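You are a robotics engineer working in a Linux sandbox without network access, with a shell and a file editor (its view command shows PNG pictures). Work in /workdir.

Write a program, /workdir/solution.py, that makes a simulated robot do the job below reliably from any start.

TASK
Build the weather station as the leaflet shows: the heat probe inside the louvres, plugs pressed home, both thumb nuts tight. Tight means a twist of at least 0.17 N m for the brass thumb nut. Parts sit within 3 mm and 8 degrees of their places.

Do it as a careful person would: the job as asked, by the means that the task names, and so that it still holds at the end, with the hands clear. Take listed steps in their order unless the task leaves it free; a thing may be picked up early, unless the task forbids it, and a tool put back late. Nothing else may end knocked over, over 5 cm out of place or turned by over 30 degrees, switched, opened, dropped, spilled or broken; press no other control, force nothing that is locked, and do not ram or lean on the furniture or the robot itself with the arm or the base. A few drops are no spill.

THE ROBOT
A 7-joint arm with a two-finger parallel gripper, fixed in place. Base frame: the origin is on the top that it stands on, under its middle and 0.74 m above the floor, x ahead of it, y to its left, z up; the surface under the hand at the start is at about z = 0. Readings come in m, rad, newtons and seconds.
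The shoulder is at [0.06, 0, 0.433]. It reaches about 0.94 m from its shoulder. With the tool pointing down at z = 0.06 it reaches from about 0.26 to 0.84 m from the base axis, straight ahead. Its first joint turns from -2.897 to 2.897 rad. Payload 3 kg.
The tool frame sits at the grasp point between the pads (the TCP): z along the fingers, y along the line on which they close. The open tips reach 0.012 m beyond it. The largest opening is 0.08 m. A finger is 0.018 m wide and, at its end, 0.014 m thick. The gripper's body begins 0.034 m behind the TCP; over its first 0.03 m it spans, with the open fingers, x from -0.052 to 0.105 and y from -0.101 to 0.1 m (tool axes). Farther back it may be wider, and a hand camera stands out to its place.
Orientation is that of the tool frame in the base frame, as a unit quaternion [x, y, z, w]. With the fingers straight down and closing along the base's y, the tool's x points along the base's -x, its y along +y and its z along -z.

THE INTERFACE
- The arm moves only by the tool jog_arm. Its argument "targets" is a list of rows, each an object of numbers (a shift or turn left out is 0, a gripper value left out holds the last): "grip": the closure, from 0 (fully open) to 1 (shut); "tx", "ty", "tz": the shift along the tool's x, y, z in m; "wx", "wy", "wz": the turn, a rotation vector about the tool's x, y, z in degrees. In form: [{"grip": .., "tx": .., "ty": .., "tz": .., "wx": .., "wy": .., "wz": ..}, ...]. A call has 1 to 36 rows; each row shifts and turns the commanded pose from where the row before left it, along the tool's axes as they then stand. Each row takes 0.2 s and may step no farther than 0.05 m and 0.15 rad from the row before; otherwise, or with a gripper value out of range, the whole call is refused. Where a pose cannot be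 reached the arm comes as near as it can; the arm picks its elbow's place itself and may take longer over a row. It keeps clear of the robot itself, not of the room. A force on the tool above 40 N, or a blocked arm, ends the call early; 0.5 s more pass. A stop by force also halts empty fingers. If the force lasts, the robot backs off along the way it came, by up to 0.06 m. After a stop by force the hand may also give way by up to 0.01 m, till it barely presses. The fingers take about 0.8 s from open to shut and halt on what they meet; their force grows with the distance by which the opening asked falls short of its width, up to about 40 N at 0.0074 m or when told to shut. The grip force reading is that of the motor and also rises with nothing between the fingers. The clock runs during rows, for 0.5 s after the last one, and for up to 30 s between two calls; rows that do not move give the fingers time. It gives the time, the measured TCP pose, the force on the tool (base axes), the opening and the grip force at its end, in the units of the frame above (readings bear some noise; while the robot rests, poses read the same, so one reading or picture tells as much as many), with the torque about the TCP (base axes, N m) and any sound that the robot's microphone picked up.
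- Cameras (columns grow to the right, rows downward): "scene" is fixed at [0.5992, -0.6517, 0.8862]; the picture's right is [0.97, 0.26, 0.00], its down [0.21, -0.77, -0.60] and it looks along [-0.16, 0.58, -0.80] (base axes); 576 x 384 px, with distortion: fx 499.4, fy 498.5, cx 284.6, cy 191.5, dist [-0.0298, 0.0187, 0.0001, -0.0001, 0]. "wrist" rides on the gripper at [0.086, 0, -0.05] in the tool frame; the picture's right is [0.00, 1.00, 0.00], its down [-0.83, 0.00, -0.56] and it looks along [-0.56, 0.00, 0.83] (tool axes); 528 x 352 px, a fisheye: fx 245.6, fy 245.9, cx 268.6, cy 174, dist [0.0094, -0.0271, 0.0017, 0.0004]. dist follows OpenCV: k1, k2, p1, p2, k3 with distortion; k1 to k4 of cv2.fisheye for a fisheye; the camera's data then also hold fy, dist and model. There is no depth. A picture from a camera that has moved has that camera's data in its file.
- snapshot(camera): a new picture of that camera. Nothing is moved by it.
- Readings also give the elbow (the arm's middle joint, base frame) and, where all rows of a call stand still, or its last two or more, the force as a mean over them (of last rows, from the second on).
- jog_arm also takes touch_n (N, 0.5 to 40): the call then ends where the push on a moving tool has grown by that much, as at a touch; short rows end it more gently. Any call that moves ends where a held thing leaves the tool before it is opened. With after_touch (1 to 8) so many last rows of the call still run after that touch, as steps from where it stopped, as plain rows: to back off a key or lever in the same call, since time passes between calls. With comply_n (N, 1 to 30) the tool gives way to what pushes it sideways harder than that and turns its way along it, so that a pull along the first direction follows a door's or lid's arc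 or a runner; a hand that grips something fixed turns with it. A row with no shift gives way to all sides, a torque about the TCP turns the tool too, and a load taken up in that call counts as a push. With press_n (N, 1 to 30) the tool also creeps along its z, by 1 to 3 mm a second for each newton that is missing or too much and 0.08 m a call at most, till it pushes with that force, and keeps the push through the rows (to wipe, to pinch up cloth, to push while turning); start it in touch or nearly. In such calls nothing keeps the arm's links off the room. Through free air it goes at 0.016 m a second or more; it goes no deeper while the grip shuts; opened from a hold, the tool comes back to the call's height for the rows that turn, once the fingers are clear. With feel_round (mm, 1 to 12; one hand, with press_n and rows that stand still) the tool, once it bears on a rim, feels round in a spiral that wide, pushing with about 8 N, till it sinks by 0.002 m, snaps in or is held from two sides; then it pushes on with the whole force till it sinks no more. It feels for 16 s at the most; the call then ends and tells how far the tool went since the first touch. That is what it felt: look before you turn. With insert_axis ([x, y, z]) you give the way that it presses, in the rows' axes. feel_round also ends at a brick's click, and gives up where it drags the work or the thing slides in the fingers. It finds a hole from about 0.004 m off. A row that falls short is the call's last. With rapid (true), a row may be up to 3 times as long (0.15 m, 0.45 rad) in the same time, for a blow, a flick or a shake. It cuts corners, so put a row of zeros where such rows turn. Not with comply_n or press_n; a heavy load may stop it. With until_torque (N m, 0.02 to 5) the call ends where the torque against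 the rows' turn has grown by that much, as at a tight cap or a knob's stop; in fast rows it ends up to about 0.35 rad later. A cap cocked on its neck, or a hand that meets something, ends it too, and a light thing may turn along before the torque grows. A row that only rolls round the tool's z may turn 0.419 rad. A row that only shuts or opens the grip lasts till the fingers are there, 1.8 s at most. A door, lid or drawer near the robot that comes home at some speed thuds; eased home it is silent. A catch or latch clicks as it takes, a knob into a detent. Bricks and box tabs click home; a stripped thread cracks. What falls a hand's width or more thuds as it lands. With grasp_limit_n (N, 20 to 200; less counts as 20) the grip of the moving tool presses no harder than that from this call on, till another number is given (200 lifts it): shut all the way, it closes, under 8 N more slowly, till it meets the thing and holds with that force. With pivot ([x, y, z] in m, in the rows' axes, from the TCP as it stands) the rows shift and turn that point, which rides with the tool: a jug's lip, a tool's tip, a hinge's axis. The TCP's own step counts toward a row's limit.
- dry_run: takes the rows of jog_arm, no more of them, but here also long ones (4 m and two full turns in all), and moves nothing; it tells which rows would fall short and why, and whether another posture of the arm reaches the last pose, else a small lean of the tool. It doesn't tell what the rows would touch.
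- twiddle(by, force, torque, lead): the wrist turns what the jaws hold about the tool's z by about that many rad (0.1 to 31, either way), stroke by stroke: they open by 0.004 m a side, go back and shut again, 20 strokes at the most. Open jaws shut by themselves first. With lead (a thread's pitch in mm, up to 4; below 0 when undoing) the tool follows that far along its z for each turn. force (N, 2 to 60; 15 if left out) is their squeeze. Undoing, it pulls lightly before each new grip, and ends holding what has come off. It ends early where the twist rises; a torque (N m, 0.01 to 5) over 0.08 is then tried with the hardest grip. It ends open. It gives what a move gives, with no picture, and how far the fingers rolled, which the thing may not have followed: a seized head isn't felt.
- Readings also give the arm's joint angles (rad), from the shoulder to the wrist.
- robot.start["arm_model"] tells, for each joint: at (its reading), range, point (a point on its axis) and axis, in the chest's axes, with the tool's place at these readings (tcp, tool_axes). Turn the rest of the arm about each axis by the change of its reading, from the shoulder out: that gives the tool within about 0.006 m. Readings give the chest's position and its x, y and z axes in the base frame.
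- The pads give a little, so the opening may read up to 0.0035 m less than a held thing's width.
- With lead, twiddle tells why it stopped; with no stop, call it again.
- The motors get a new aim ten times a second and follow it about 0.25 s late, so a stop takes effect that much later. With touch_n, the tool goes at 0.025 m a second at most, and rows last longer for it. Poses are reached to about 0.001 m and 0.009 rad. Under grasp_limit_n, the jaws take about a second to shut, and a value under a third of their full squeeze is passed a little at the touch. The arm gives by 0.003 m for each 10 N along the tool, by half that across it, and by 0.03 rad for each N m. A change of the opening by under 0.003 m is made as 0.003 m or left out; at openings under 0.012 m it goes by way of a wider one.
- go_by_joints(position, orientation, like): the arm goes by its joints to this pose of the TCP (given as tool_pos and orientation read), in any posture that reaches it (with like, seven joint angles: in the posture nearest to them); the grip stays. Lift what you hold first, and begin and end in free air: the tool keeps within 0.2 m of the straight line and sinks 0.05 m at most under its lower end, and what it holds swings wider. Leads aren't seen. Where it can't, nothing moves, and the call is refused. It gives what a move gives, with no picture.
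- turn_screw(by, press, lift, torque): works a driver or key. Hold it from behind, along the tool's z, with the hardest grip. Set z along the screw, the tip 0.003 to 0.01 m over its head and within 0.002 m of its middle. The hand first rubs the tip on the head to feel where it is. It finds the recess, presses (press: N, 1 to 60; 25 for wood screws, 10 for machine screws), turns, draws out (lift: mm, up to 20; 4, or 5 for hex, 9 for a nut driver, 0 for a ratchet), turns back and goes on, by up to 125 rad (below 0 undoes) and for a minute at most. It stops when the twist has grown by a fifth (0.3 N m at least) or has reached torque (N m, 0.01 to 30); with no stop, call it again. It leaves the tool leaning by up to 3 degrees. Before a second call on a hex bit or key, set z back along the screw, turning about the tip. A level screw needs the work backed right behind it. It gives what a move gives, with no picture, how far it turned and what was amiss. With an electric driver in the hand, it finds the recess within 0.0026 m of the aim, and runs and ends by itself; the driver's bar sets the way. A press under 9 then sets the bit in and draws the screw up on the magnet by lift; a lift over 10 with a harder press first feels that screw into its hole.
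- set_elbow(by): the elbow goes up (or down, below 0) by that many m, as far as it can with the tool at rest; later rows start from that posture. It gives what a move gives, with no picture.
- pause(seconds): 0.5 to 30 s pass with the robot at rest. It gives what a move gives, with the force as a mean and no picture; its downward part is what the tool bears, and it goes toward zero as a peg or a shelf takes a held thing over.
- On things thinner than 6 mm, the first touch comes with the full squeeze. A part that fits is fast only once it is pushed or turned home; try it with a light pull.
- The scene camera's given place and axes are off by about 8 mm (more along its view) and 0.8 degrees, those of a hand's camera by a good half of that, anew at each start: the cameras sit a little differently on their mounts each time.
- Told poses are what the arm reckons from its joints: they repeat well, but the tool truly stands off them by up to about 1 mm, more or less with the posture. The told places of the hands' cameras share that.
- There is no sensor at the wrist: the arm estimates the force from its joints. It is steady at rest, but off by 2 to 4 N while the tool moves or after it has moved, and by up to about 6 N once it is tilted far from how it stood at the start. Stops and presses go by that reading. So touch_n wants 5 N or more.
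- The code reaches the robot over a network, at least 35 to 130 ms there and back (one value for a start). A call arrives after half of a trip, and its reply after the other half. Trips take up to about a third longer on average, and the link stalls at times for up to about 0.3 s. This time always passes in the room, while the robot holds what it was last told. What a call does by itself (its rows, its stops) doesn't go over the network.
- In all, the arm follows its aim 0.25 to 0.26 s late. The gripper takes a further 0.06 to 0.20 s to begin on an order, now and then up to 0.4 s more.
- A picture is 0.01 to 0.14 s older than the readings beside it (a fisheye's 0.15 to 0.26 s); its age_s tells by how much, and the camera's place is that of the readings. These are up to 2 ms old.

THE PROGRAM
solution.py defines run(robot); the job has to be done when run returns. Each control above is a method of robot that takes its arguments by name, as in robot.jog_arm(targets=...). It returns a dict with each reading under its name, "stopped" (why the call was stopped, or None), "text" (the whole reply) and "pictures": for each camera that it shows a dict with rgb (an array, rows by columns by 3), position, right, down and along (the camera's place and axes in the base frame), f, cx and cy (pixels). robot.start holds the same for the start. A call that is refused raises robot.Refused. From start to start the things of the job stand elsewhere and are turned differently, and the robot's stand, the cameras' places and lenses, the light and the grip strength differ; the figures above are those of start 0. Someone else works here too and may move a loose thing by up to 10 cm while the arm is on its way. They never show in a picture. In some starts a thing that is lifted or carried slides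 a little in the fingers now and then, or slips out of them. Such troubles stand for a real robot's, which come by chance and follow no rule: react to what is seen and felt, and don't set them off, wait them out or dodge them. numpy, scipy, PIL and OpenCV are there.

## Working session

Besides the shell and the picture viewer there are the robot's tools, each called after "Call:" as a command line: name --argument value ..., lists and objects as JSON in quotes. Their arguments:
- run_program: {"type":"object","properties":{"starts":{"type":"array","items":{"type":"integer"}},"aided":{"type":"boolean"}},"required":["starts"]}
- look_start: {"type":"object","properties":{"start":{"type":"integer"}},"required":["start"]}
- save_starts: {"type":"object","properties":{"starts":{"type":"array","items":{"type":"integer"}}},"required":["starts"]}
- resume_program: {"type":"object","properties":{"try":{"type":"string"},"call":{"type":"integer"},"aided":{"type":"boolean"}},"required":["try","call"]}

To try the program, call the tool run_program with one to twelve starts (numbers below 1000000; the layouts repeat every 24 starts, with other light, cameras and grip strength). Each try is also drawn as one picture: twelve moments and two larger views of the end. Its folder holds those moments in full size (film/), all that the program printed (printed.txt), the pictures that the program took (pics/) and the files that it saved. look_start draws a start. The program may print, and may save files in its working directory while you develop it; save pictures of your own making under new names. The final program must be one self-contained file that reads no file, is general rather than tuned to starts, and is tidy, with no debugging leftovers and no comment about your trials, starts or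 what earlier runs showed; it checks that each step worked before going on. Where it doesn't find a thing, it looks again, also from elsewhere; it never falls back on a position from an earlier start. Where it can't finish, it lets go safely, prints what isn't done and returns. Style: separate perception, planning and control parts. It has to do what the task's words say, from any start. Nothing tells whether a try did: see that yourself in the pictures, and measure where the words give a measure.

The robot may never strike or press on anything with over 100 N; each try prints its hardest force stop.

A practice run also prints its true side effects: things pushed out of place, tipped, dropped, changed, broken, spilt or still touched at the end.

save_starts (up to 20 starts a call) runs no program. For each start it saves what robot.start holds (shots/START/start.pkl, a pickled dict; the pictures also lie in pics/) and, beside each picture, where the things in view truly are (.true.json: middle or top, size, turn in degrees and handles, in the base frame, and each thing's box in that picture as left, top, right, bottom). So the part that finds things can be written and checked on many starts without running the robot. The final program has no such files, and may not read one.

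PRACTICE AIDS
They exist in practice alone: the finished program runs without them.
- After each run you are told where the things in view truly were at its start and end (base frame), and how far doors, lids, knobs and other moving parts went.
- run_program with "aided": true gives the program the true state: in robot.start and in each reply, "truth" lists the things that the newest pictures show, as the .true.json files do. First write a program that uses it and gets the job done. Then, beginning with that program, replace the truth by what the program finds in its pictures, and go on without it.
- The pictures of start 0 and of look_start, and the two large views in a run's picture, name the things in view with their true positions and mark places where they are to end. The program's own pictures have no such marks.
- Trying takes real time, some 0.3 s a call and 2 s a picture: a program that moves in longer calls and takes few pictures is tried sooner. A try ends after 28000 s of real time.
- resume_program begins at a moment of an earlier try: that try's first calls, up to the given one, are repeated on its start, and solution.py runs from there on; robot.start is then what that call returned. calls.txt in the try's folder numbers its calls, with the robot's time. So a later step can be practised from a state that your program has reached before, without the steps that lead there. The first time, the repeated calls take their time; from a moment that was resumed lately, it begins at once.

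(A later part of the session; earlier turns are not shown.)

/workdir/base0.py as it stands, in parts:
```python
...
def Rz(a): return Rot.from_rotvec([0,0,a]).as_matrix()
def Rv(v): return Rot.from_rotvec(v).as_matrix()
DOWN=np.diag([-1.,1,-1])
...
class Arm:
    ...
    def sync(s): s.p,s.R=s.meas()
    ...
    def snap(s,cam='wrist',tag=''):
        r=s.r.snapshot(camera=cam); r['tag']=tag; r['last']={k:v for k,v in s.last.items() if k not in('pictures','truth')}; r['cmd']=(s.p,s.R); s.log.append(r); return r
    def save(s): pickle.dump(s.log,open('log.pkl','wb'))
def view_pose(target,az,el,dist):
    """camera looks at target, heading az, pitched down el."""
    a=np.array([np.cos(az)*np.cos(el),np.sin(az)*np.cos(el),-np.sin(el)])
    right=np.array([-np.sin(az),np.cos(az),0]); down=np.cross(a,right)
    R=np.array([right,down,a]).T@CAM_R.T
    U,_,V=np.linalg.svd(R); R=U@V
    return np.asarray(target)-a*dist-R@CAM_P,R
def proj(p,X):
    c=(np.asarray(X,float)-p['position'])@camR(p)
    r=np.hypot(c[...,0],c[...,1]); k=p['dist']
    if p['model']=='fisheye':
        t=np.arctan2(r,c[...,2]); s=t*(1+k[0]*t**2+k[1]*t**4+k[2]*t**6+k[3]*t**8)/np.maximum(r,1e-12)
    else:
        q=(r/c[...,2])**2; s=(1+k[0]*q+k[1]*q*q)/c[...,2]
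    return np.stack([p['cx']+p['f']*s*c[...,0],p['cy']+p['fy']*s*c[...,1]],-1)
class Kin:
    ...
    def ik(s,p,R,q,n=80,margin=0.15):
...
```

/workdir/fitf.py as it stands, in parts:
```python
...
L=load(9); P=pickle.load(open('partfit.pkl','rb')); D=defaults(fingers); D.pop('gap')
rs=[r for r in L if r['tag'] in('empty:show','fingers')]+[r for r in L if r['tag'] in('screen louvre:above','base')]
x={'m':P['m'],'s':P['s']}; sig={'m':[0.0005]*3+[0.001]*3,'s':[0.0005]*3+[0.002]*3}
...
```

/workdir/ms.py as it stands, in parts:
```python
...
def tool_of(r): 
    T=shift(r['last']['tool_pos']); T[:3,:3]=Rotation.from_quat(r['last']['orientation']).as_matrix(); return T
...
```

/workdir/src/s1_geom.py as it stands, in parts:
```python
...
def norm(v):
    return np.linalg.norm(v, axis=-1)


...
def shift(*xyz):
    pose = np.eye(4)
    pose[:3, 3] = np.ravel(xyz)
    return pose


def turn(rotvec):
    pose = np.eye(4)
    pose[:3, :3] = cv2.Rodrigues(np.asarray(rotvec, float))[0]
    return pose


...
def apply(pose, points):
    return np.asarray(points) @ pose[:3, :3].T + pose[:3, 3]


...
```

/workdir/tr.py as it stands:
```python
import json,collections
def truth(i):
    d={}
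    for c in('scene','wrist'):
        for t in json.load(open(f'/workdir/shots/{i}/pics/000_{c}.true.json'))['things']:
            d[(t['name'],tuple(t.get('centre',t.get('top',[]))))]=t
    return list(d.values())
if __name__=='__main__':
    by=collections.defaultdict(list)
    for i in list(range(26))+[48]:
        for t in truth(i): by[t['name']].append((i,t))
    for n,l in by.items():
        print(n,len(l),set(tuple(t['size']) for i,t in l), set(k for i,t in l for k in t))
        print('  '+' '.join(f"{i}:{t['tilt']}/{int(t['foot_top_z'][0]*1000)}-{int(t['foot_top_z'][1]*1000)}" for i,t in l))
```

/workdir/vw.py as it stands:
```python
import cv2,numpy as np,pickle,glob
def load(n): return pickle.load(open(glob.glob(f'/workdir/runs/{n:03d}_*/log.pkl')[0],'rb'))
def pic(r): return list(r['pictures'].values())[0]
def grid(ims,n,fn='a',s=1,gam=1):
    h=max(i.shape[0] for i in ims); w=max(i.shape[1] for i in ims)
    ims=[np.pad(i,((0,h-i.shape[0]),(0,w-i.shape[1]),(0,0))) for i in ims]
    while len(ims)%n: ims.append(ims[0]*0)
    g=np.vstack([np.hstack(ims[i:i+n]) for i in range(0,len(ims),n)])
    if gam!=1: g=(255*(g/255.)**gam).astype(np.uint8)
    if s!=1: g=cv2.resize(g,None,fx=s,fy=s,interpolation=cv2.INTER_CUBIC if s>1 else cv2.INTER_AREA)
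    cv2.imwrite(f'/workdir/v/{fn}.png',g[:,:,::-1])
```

View /workdir/v/a.png

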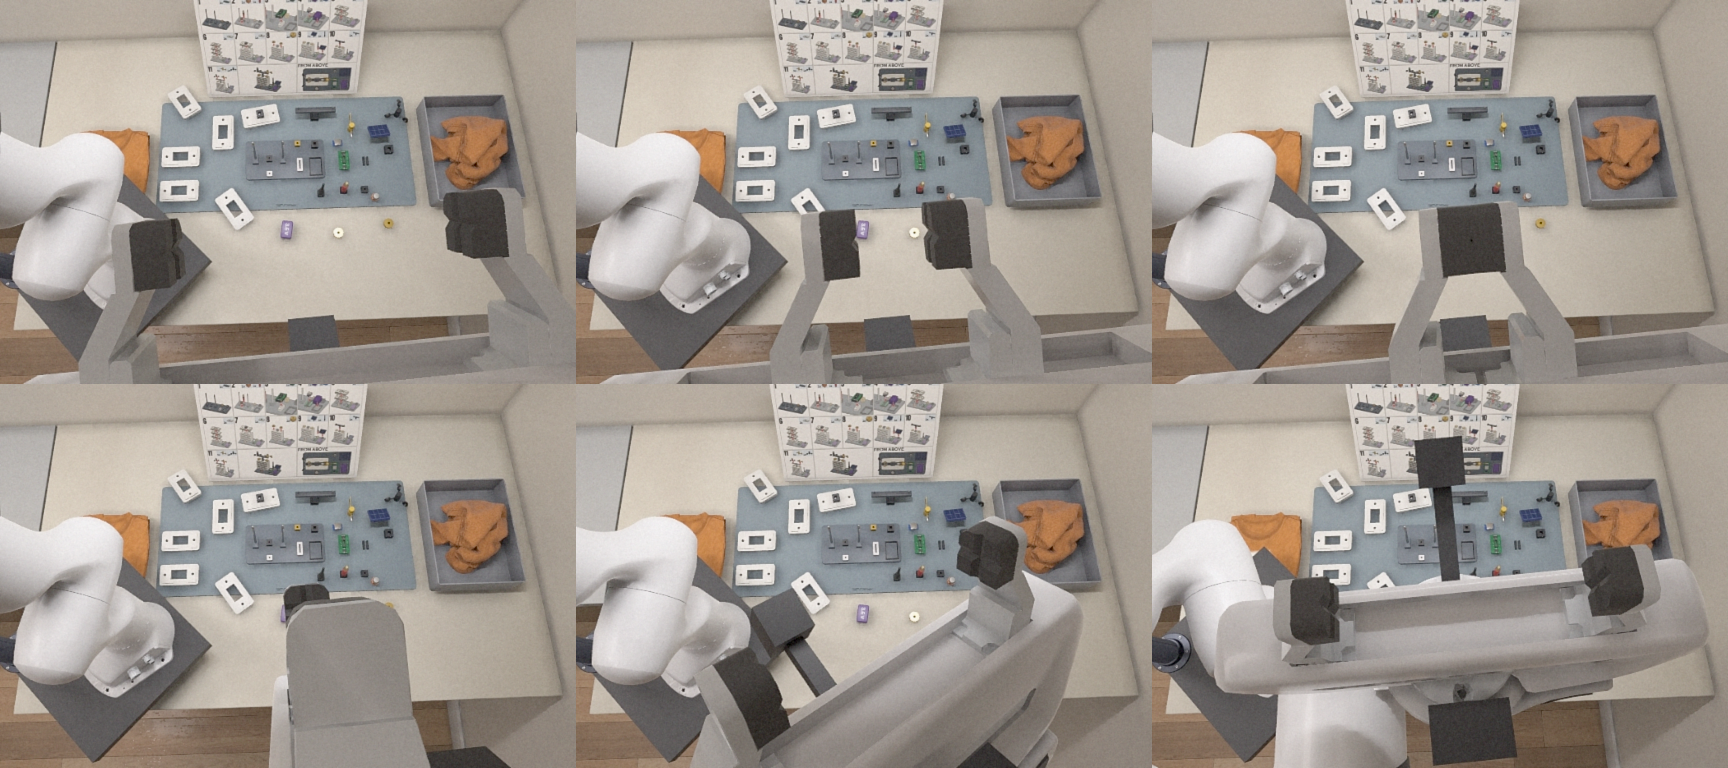

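```bash
cd /workdir && cat > t.py <<'E'
from ms import *
L=load(9)
H=[r for r in L if r['tag']=='hand']; E=[r for r in L if r['tag']=='empty:show']
def ortho(p,T,a,b,ra,rb,o=(0,0,0),s=2.4,st=20):
    u,v=np.meshgrid(np.arange(*ra,1/s),np.arange(*rb,1/s))
    P=(u[...,None]*a+v[...,None]*b+o)*MM; q=base0.proj(p,apply(T,P)).astype(np.float32)
    im=cv2.remap(p['rgb'],q[...,0],q[...,1],cv2.INTER_CUBIC); im=(255*(im/255.)**0.7).astype(np.uint8); g=im.copy()
    for x in range(ra[0],ra[1],st): cv2.line(g,(int((x-ra[0])*s),0),(int((x-ra[0])*s),2000),(255,0,0)); cv2.putText(im,str(x),(int((x-ra[0])*s),12),0,0.4,(255,255,0));cv2.putText(g,str(x),(int((x-ra[0])*s),12),0,0.4,(255,255,0))
    for x in range(rb[0],rb[1],st): cv2.line(g,(0,int((x-rb[0])*s)),(2000,int((x-rb[0])*s)),(255,0,0)); cv2.putText(im,str(x),(0,int((x-rb[0])*s)),0,0.4,(255,255,0));cv2.putText(g,str(x),(0,int((x-rb[0])*s)),0,0.4,(255,255,0))
    return cv2.addWeighted(im,.7,g,.3,0)
a=ortho(pic(H[0]),tool_of(H[0]),X,Z,(-120,140),(-260,40))
b=ortho(pic(H[1]),tool_of(H[1]),Y,Z,(-140,140),(-260,40),(-20,0,0))
c=ortho(pic(E[0]),np.eye(4),X,Y,(-300,350),(-300,300),(0,0,100),1.1,50)
grid([a,b,c],3)
E
python t.py
```

```text
(no output)
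```

View /workdir/v/a.png

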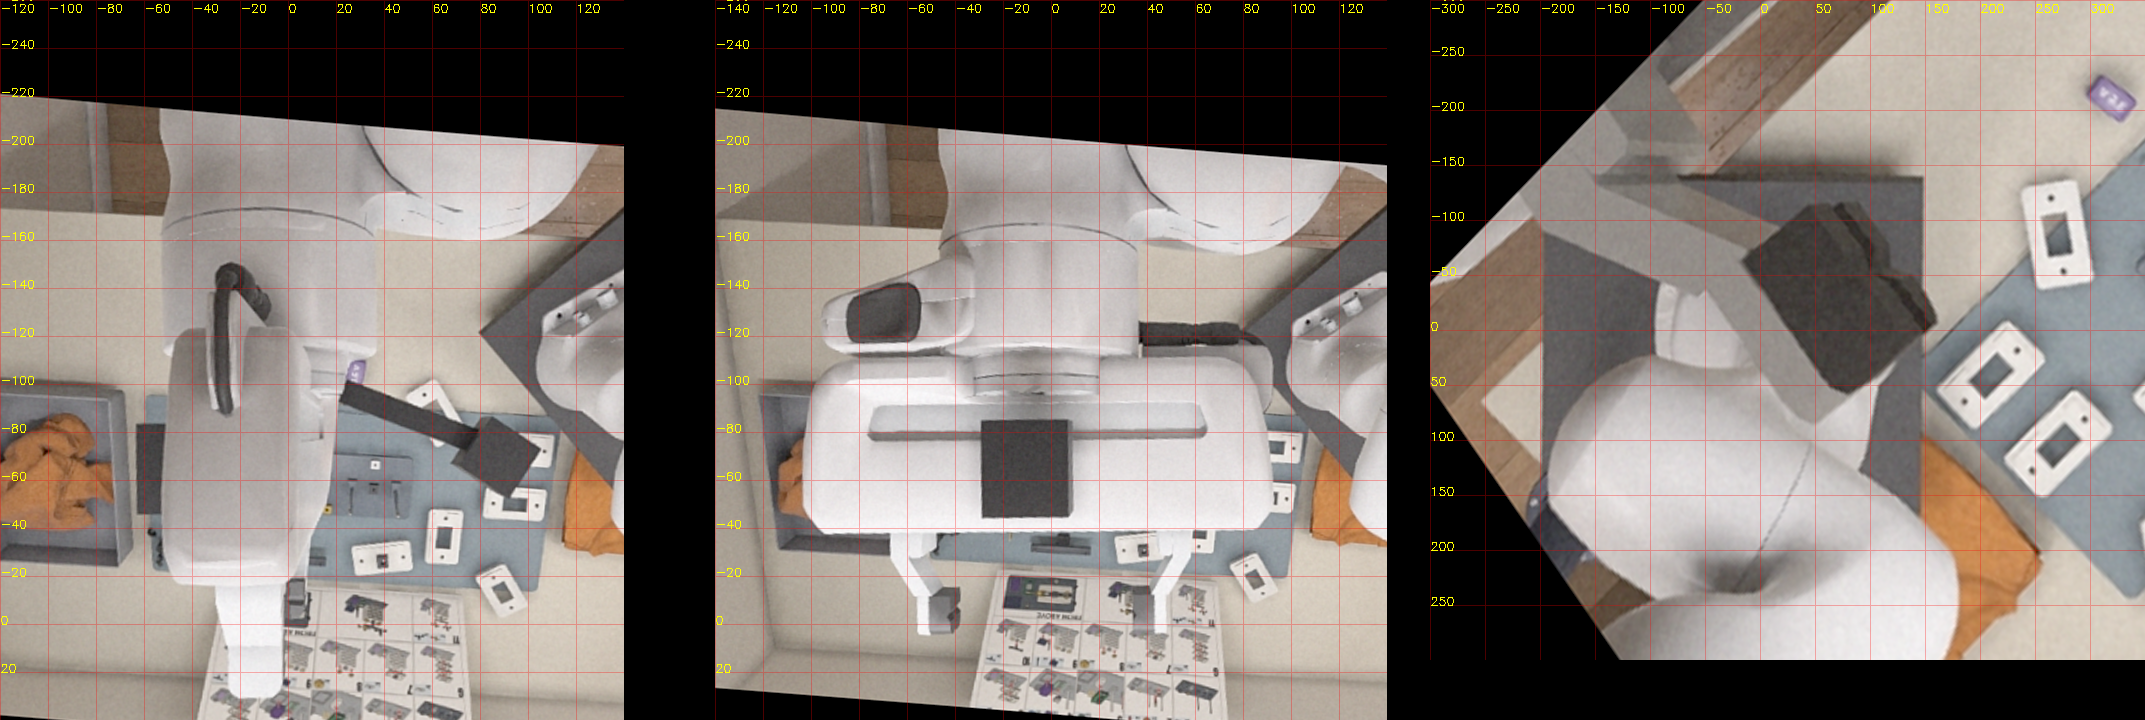

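```bash
cd /workdir
cat > ex3.py <<'E'
import time
def run(robot):
    A=Arm(robot); T=robot.start['truth']; K=Kin(robot.start)
    pickle.dump(robot.start,open('start.pkl','wb')); t0=time.time()
    hp=[t for t in T if t['name']=='heat probe']
    if hp: a=np.radians(hp[0]['yaw']); o=np.array(hp[0]['centre'])*[1,1,0]
    else:
        hp=[t for t in T if t['name']=='cross arm']; a=np.radians(hp[0]['yaw']); o=np.array(hp[0]['centre'])*[1,1,0]-Rz(a)@[-0.065,0.215,0]
    W=lambda q:o+Rz(a)@np.array(q)
    def go(p,R):
        az=lambda p:np.arctan2(p[1],p[0]-0.06); hd=lambda R,p:az(p)+(np.arctan2(-R[0,1],R[1,1])-az(p)+2.3)%(2*np.pi)-2.3
        h0,h1=hd(A.R,A.p),hd(R,p); rows=[]; p0,R0=A.p,A.R
        mid=(A.p+p)/2; mid[2]=max(mid[2],0.2); Rm=Rz((h0+h1)/2)@DOWN if abs(h1-h0)>2 else A.R@Rv(Rot.from_matrix(A.R.T@R).as_rotvec()/2)
        rows=A.rows(mid,Rm)+A.rows(p,R,p0=mid,R0=Rm)
        for i in range(0,len(rows),36): A.last=robot.jog_arm(targets=rows[i:i+36]+([{}] if len(rows[i:])<36 else []))
        A.sync()
        if A.last['stopped'] or np.linalg.norm(A.p-p)>0.004: print('short',A.last['stopped'],(A.p-p).round(3),A.last['joint angles'])
    def look(q,daz,els,d,tag):
        c=W(q); az=np.arctan2(c[1],c[0]-0.06)
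        for el in els:
            p,R=view_pose(c,az+np.radians(daz),np.radians(el),d); j,e=K.ik(p,R,[az,0,0,2.3,0,0.7,-np.radians(daz)],margin=0.25)
            if e<1e-3 and j[3]>0.7: break
        go(p,R); A.snap(tag=tag)
    try:
        B=[-0.149,0.09,0.03]
        look(B,0,[75,65,56],0.3,'base')
        for q in ([-0.37,0.17],[-0.15,0.19],[0.08,0.17],[0.08,-0.07],[-0.12,-0.09],[-0.33,-0.05]): look(q+[0],0,[80,90,70,100,60,110,50],0.28,'survey')
        for daz,el in((-70,56),(20,45),(100,70),(170,56)): look(B,daz,[el,56,65],0.24,'base')
    finally: A.save()
    print('wall',t0%10000,time.time()%10000,A.last['time_s'])
E
cat base0.py ex3.py > solution.py
```

```text
(no output)
```

Call:
run_program --starts '[0,1,2,3]' --aided true

```text
start 0: the program ran to its end; ended at 26 s after 22 calls; force stops 0; side effects: none; picture: runs/010_start0/film.png
truly, at the start (base frame, m): purple cell pack middle [0.447, -0.251, 0.015], turned -91.0 degrees; screen louvre middle [0.189, -0.062, 0.008], turned 20.0 degrees; screen louvre middle [0.281, 0.144, 0.014], turned -45.0 degrees; screen louvre middle [0.348, 0.211, 0.014], turned -45.0 degrees; screen louvre middle [0.31, 0.015, 0.014], turned 45.0 degrees; screen louvre middle [0.408, 0.112, 0.014], turned 45.0 degrees; screen roof middle [0.516, 0.064, 0.021], turned -45.0 degrees; cup wheel middle [0.761, -0.154, 0.022], turned 89.0 degrees; wind vane middle [0.671, -0.045, 0.022], turned -52.0 degrees; heat probe middle [0.509, -0.233, 0.039], turned -45.0 degrees; smoke sniffer middle [0.384, -0.12, 0.019], turned -145.0 degrees; logger board middle [0.576, -0.222, 0.016], turned 155.0 degrees; radio module middle [0.622, -0.191, 0.014], turned -77.0 degrees; brass thumb nut middle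 [0.259, -0.17, 0.007], turned -48.0 degrees; brass thumb nut middle [0.349, -0.086, 0.013], turned 126.0 degrees; cross arm middle [0.615, -0.035, 0.037], turned -45.0 degrees
truly, at the end (base frame, m): purple cell pack middle [0.447, -0.251, 0.015], turned -91.0 degrees; screen louvre middle [0.189, -0.062, 0.008], turned 20.0 degrees; screen louvre middle [0.281, 0.144, 0.014], turned -45.0 degrees; screen louvre middle [0.348, 0.211, 0.014], turned -45.0 degrees; screen louvre middle [0.31, 0.015, 0.014], turned 45.0 degrees; screen louvre middle [0.408, 0.112, 0.014], turned 45.0 degrees; screen roof middle [0.516, 0.064, 0.021], turned -45.0 degrees; cup wheel middle [0.761, -0.154, 0.022], turned 89.0 degrees; wind vane middle [0.671, -0.045, 0.022], turned -52.0 degrees; heat probe middle [0.509, -0.233, 0.039], turned -45.0 degrees; smoke sniffer middle [0.384, -0.12, 0.019], turned -145.0 degrees; logger board middle [0.576, -0.222, 0.016], turned 155.0 degrees; radio module middle [0.622, -0.191, 0.014], turned -77.0 degrees; brass thumb nut middle [0.259, -0.17, 0.007], turned -48.0 degrees; brass thumb nut middle [0.349, -0.086, 0.013], turned 126.0 degrees; cross arm middle [0.615, -0.035, 0.037], turned -45.0 degrees
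wall 5518.129884958267 5550.859363079071 25.7

start 1: the program ran to its end; ended at 27 s after 22 calls; force stops 0; side effects: none; picture: runs/010_start1/film.png
truly, at the start (base frame, m): purple cell pack middle [0.703, 0.146, 0.016], turned 60.0 degrees; screen louvre middle [0.197, 0.205, 0.014], turned 0.0 degrees; screen louvre middle [0.197, 0.3, 0.014], turned 0.0 degrees; screen louvre middle [0.151, 0.476, 0.009], turned -161.0 degrees; screen louvre middle [0.31, 0.136, 0.011], turned 72.0 degrees; screen louvre middle [0.309, 0.368, 0.014], turned 90.0 degrees; screen roof middle [0.42, 0.41, 0.021], turned 0.0 degrees; cup wheel middle [0.747, 0.388, 0.022], turned 146.0 degrees; wind vane middle [0.657, 0.374, 0.022], turned 90.0 degrees; heat probe middle [0.625, 0.195, 0.039], turned 0.0 degrees; smoke sniffer middle [0.582, 0.117, 0.013], turned 105.0 degrees; logger board middle [0.63, 0.275, 0.019], turned 0.0 degrees; radio module middle [0.622, 0.327, 0.014], turned 76.0 degrees; brass thumb nut middle [0.492, 0.142, 0.008], turned 46.0 degrees; brass thumb nut middle [0.444, 0.056, 0.007], turned 156.0 degrees; cross arm middle [0.56, 0.41, 0.037], turned 0.0 degrees
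truly, at the end (base frame, m): purple cell pack middle [0.703, 0.146, 0.016], turned 60.0 degrees; screen louvre middle [0.197, 0.205, 0.014], turned 0.0 degrees; screen louvre middle [0.197, 0.3, 0.014], turned 0.0 degrees; screen louvre middle [0.151, 0.476, 0.009], turned -161.0 degrees; screen louvre middle [0.31, 0.136, 0.011], turned 72.0 degrees; screen louvre middle [0.309, 0.368, 0.014], turned 90.0 degrees; screen roof middle [0.42, 0.41, 0.021], turned 0.0 degrees; cup wheel middle [0.747, 0.388, 0.022], turned 146.0 degrees; wind vane middle [0.657, 0.374, 0.022], turned 90.0 degrees; heat probe middle [0.625, 0.195, 0.039], turned 0.0 degrees; smoke sniffer middle [0.582, 0.117, 0.013], turned 105.0 degrees; logger board middle [0.63, 0.275, 0.019], turned 0.0 degrees; radio module middle [0.622, 0.327, 0.014], turned 76.0 degrees; brass thumb nut middle [0.492, 0.142, 0.008], turned 46.0 degrees; brass thumb nut middle [0.444, 0.056, 0.007], turned 156.0 degrees; cross arm middle [0.56, 0.41, 0.037], turned 0.0 degrees
wall 5519.479333400726 5551.569509744644 26.7

start 2: the program ran to its end; ended at 28 s after 22 calls; force stops 0; side effects: none; picture: runs/010_start2/film.png
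truly, at the start (base frame, m): purple cell pack middle [0.6, 0.078, 0.011], turned -73.0 degrees; screen louvre middle [0.197, 0.205, 0.014], turned 0.0 degrees; screen louvre middle [0.197, 0.3, 0.014], turned 0.0 degrees; screen louvre middle [0.197, 0.395, 0.014], turned 0.0 degrees; screen louvre middle [0.309, 0.23, 0.014], turned 90.0 degrees; screen louvre middle [0.299, 0.392, 0.014], turned -99.0 degrees; screen roof middle [0.42, 0.41, 0.021], turned 0.0 degrees; cup wheel middle [0.732, 0.386, 0.022], turned 37.0 degrees; wind vane middle [0.622, 0.354, 0.022], turned 114.0 degrees; heat probe middle [0.625, 0.195, 0.039], turned 0.0 degrees; smoke sniffer middle [0.547, 0.087, 0.013], turned -6.0 degrees; logger board middle [0.63, 0.275, 0.019], turned 0.0 degrees; radio module middle [0.68, 0.239, 0.014], turned -148.0 degrees; brass thumb nut middle [0.391, 0.075, 0.007], turned 59.0 degrees; brass thumb nut middle [0.443, 0.195, 0.013], turned 30.0 degrees; cross arm middle [0.56, 0.41, 0.037], turned 0.0 degrees
truly, at the end (base frame, m): purple cell pack middle [0.6, 0.078, 0.011], turned -73.0 degrees; screen louvre middle [0.197, 0.205, 0.014], turned 0.0 degrees; screen louvre middle [0.197, 0.3, 0.014], turned 0.0 degrees; screen louvre middle [0.197, 0.395, 0.014], turned 0.0 degrees; screen louvre middle [0.309, 0.23, 0.014], turned 90.0 degrees; screen louvre middle [0.299, 0.392, 0.014], turned -99.0 degrees; screen roof middle [0.42, 0.41, 0.021], turned 0.0 degrees; cup wheel middle [0.732, 0.386, 0.022], turned 37.0 degrees; wind vane middle [0.622, 0.354, 0.022], turned 114.0 degrees; heat probe middle [0.625, 0.195, 0.039], turned 0.0 degrees; smoke sniffer middle [0.547, 0.087, 0.013], turned -6.0 degrees; logger board middle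 [0.63, 0.275, 0.019], turned 0.0 degrees; radio module middle [0.68, 0.239, 0.014], turned -148.0 degrees; brass thumb nut middle [0.391, 0.075, 0.007], turned 59.0 degrees; brass thumb nut middle [0.443, 0.195, 0.013], turned 30.0 degrees; cross arm middle [0.56, 0.41, 0.037], turned 0.0 degrees
wall 5518.99480509758 5552.172436714172 28.0

start 3: the program ran to its end; ended at 28 s after 22 calls; force stops 0; side effects: none; picture: runs/010_start3/film.png
truly, at the start (base frame, m): purple cell pack middle [0.678, 0.16, 0.017], turned 145.0 degrees; screen louvre middle [0.34, 0.162, 0.011], turned 86.0 degrees; screen louvre middle [0.147, 0.3, 0.014], turned 0.0 degrees; screen louvre middle [0.172, 0.413, 0.014], turned -70.0 degrees; screen louvre middle [0.367, 0.028, 0.008], turned -95.0 degrees; screen louvre middle [0.259, 0.368, 0.014], turned 90.0 degrees; screen roof middle [0.37, 0.41, 0.021], turned 0.0 degrees; cup wheel middle [0.718, 0.487, 0.017], turned 59.0 degrees; wind vane middle [0.619, 0.435, 0.022], turned -45.0 degrees; heat probe middle [0.575, 0.195, 0.039], turned 0.0 degrees; smoke sniffer middle [0.508, 0.101, 0.013], turned -133.0 degrees; logger board middle [0.562, 0.242, 0.016], turned 17.0 degrees; radio module middle [0.621, 0.25, 0.014], turned 84.0 degrees; brass thumb nut middle [0.442, 0.085, 0.007], turned 108.0 degrees; brass thumb nut middle [0.747, 0.196, 0.013], turned 11.0 degrees; cross arm middle [0.51, 0.41, 0.037], turned 0.0 degrees
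truly, at the end (base frame, m): purple cell pack middle [0.678, 0.16, 0.017], turned 145.0 degrees; screen louvre middle [0.34, 0.162, 0.011], turned 86.0 degrees; screen louvre middle [0.147, 0.3, 0.014], turned 0.0 degrees; screen louvre middle [0.172, 0.413, 0.014], turned -70.0 degrees; screen louvre middle [0.367, 0.028, 0.008], turned -95.0 degrees; screen louvre middle [0.259, 0.368, 0.014], turned 90.0 degrees; screen roof middle [0.37, 0.41, 0.021], turned 0.0 degrees; cup wheel middle [0.718, 0.487, 0.017], turned 59.0 degrees; wind vane middle [0.619, 0.435, 0.022], turned -45.0 degrees; heat probe middle [0.575, 0.195, 0.039], turned 0.0 degrees; smoke sniffer middle [0.508, 0.101, 0.013], turned -133.0 degrees; logger board middle [0.562, 0.242, 0.016], turned 17.0 degrees; radio module middle [0.621, 0.25, 0.014], turned 84.0 degrees; brass thumb nut middle [0.442, 0.085, 0.007], turned 108.0 degrees; brass thumb nut middle [0.747, 0.196, 0.013], turned 11.0 degrees; cross arm middle [0.51, 0.41, 0.037], turned 0.0 degrees
wall 5516.337535858154 5549.130429029465 28.0
```

```bash
ls /workdir/runs
```

```text
003_start25
004_start22
005_start22
006_start31
008_start42
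009_start42
010_start0
010_start1
010_start2
010_start3
```

```bash
cd /workdir
cat >> vw.py <<'E'
def loadn(n,s): return pickle.load(open(f'/workdir/runs/{n:03d}_start{s}/log.pkl','rb'))
E
cat > t.py <<'E'
from ms import *
L=loadn(10,3)
grid([pic(r)['rgb'] for r in L]+[pic(loadn(10,0)[6])['rgb']],3)
E
python t.py
```

```text
(no output)
```

View /workdir/v/a.png

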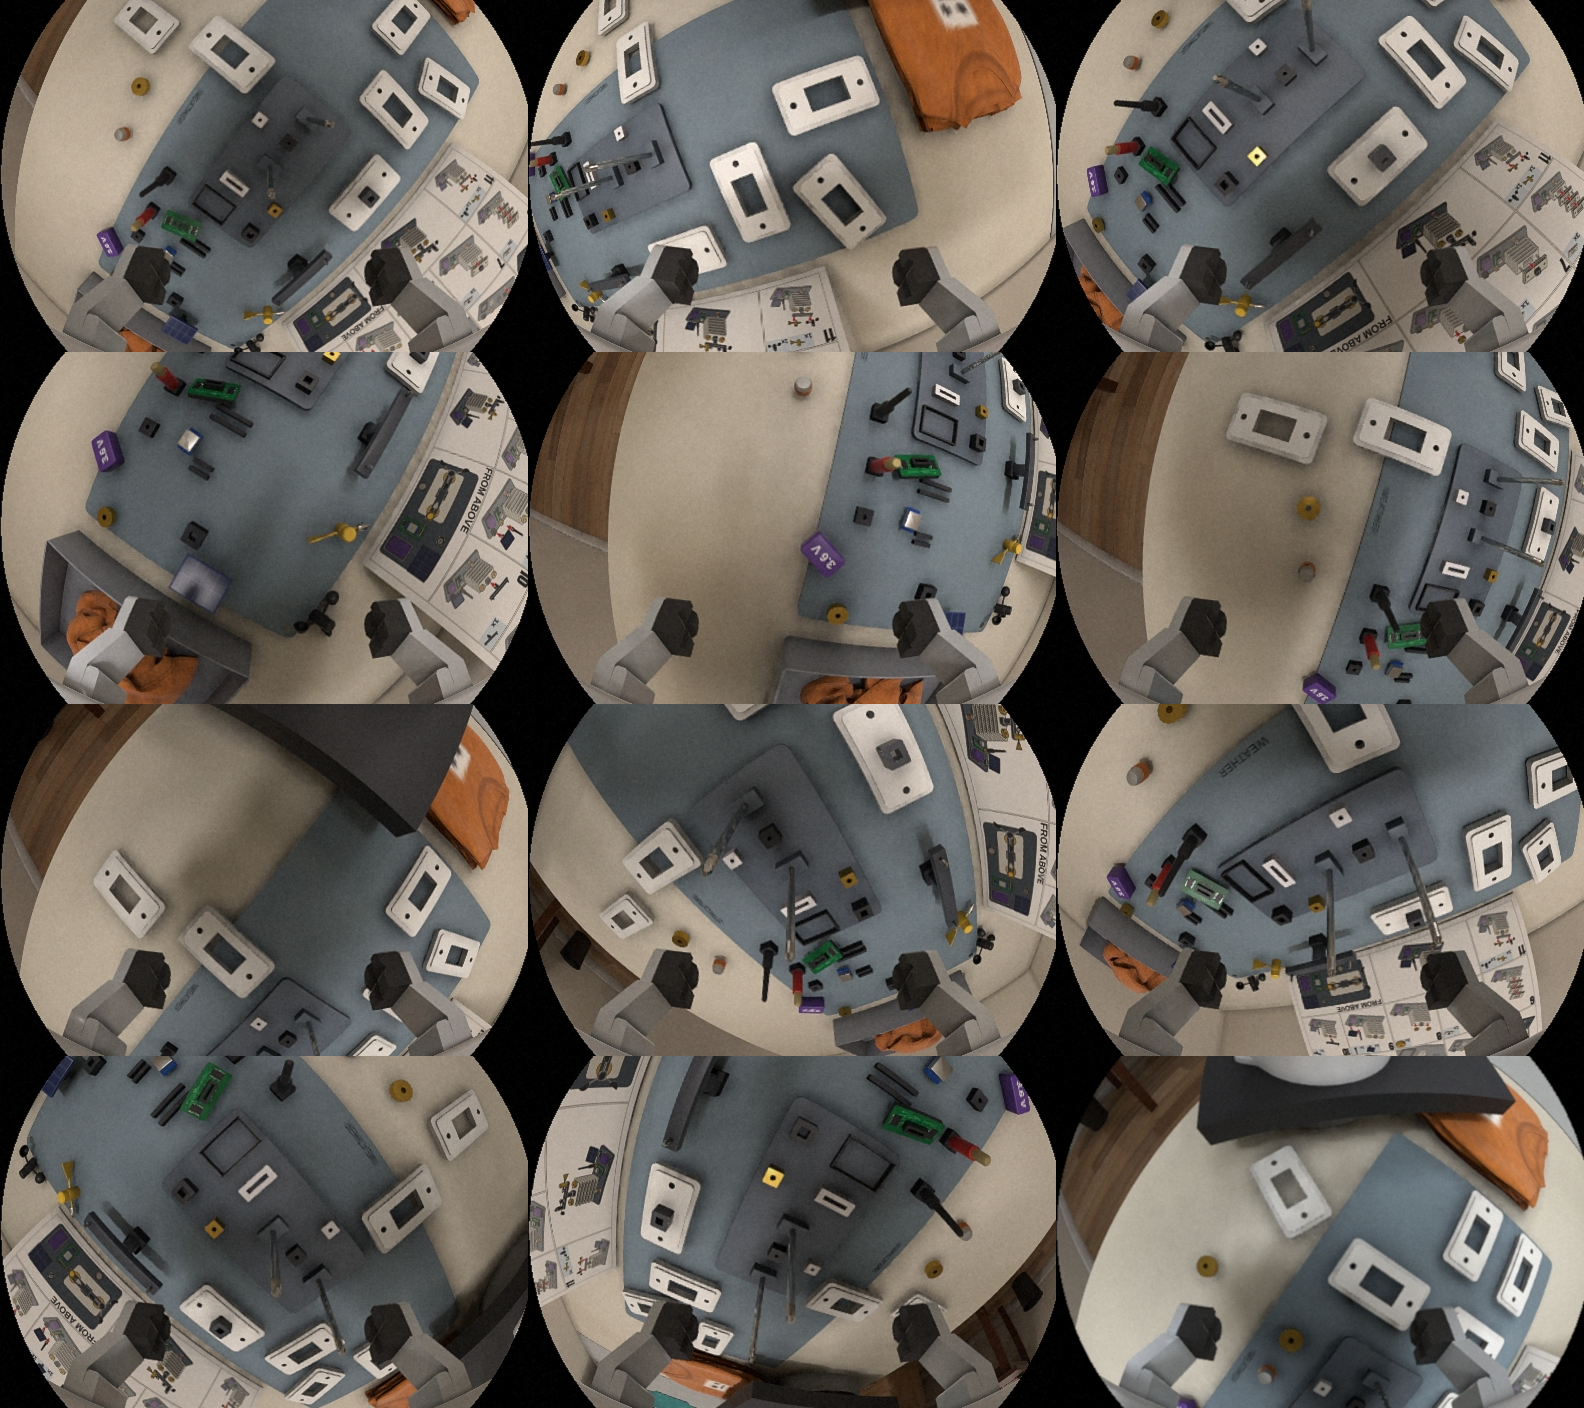

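```bash
cd /workdir && cat > t.py <<'E'
from ms import *
import tr,os
def frame(T):
    hp=[t for t in T if t['name']=='heat probe'][0]
    return shift(hp['centre'][0],hp['centre'][1],0)@turn(Z*hp['yaw']*DEG)
def stats(p,F):
    out=[]
    for xs,ys in(((-0.46,0.18),(-0.03,0.25)),((-0.3,0.2),(-0.25,-0.07))):
        g=np.stack(np.meshgrid(np.arange(*xs,0.005),np.arange(*ys,0.005),[0.003]),-1).reshape(-1,3)
        q=base0.proj(p,apply(F,g)).round().astype(int); ok=(q[:,0]>40)&(q[:,0]<490)&(q[:,1]>0)&(q[:,1]<240)
        c=cv2.blur(p['rgb'],(3,3))[q[ok,1],q[ok,0]].astype(float)
        if len(c)<100: return None
        l=np.log(c+1); 
        if not out: k=(l[:,1]+l[:,2])/2-l[:,0]; c=c[k>np.percentile(k,45)]; l=np.log(c+1)
        out+=[np.median(l.mean(1)),np.median(l[:,0]-l[:,1]),np.median(l[:,2]-l[:,1])]
    o=np.array(out); return np.r_[np.exp(o[[0,3]]).round(),o[1:3],o[3:]-o[:3]].round(3)
np.set_printoptions(suppress=True,linewidth=150)
R=[]
for i in sorted(map(int,os.listdir('shots'))):
    try: F=frame(tr.truth(i))
    except: continue
    s=stats(pickle.load(open(f'shots/{i}/start.pkl','rb'))['pictures']['wrist'],F)
    if s is not None: R.append(s)
R=np.array(R); print(len(R)); print(np.percentile(R,[0,10,50,90,100],axis=0))
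for s in (0,3):
    F=frame(tr.truth(s))
    for r in loadn(10,s): print(s,stats(pic(r),F))
E
python t.py
```

```text
53
[[ 84.       2.      -0.175   -0.061   -4.261    0.104   -0.192 ]
 [ 99.6    132.      -0.143   -0.0136   0.1902   0.146   -0.1734]
 [120.     172.      -0.091    0.034    0.383    0.155   -0.152 ]
 [135.     201.8     -0.0402   0.0914   0.4774   0.171   -0.145 ]
 [165.     230.      -0.023    0.177    0.548    0.176   -0.136 ]]
0 [ 87.    195.     -0.116   0.065   0.805   0.146  -0.145]
0 [128.    206.     -0.123   0.076   0.479   0.151  -0.152]
0 [119.    205.     -0.122   0.073   0.542   0.152  -0.153]
0 [111.    192.     -0.128   0.068   0.548   0.162  -0.154]
0 [133.    164.     -0.129   0.072   0.212   0.165  -0.164]
0 [114.    124.     -0.121   0.078   0.082   0.166  -0.189]
0 [108.    163.     -0.123   0.067   0.41    0.156  -0.152]
0 [110.    180.     -0.124   0.071   0.488   0.156  -0.153]
0 [104.    202.     -0.12    0.069   0.667   0.149  -0.147]
0 [128.    174.     -0.128   0.07    0.308   0.16   -0.153]
0 [104.    177.     -0.12    0.066   0.533   0.153  -0.15 ]
3 [ 87.    168.     -0.06    0.013   0.664   0.143  -0.138]
3 [116.    174.     -0.068   0.031   0.411   0.147  -0.15 ]
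3 [ 97.    161.     -0.067   0.027   0.504   0.151  -0.155]
3 [ 93.    161.     -0.074   0.022   0.55    0.161  -0.15 ]
3 [120.    150.     -0.074   0.03    0.218   0.164  -0.17 ]
3 [109.    109.     -0.069   0.033  -0.002   0.171  -0.197]
3 [ 80.    139.     -0.061   0.009   0.554   0.144  -0.136]
3 [ 91.    145.     -0.066   0.027   0.46    0.146  -0.151]
3 [106.    158.     -0.072   0.033   0.401   0.155  -0.156]
3 [ 93.    130.     -0.074   0.027   0.331   0.157  -0.157]
3 [ 82.    144.     -0.064   0.021   0.566   0.147  -0.151]
```

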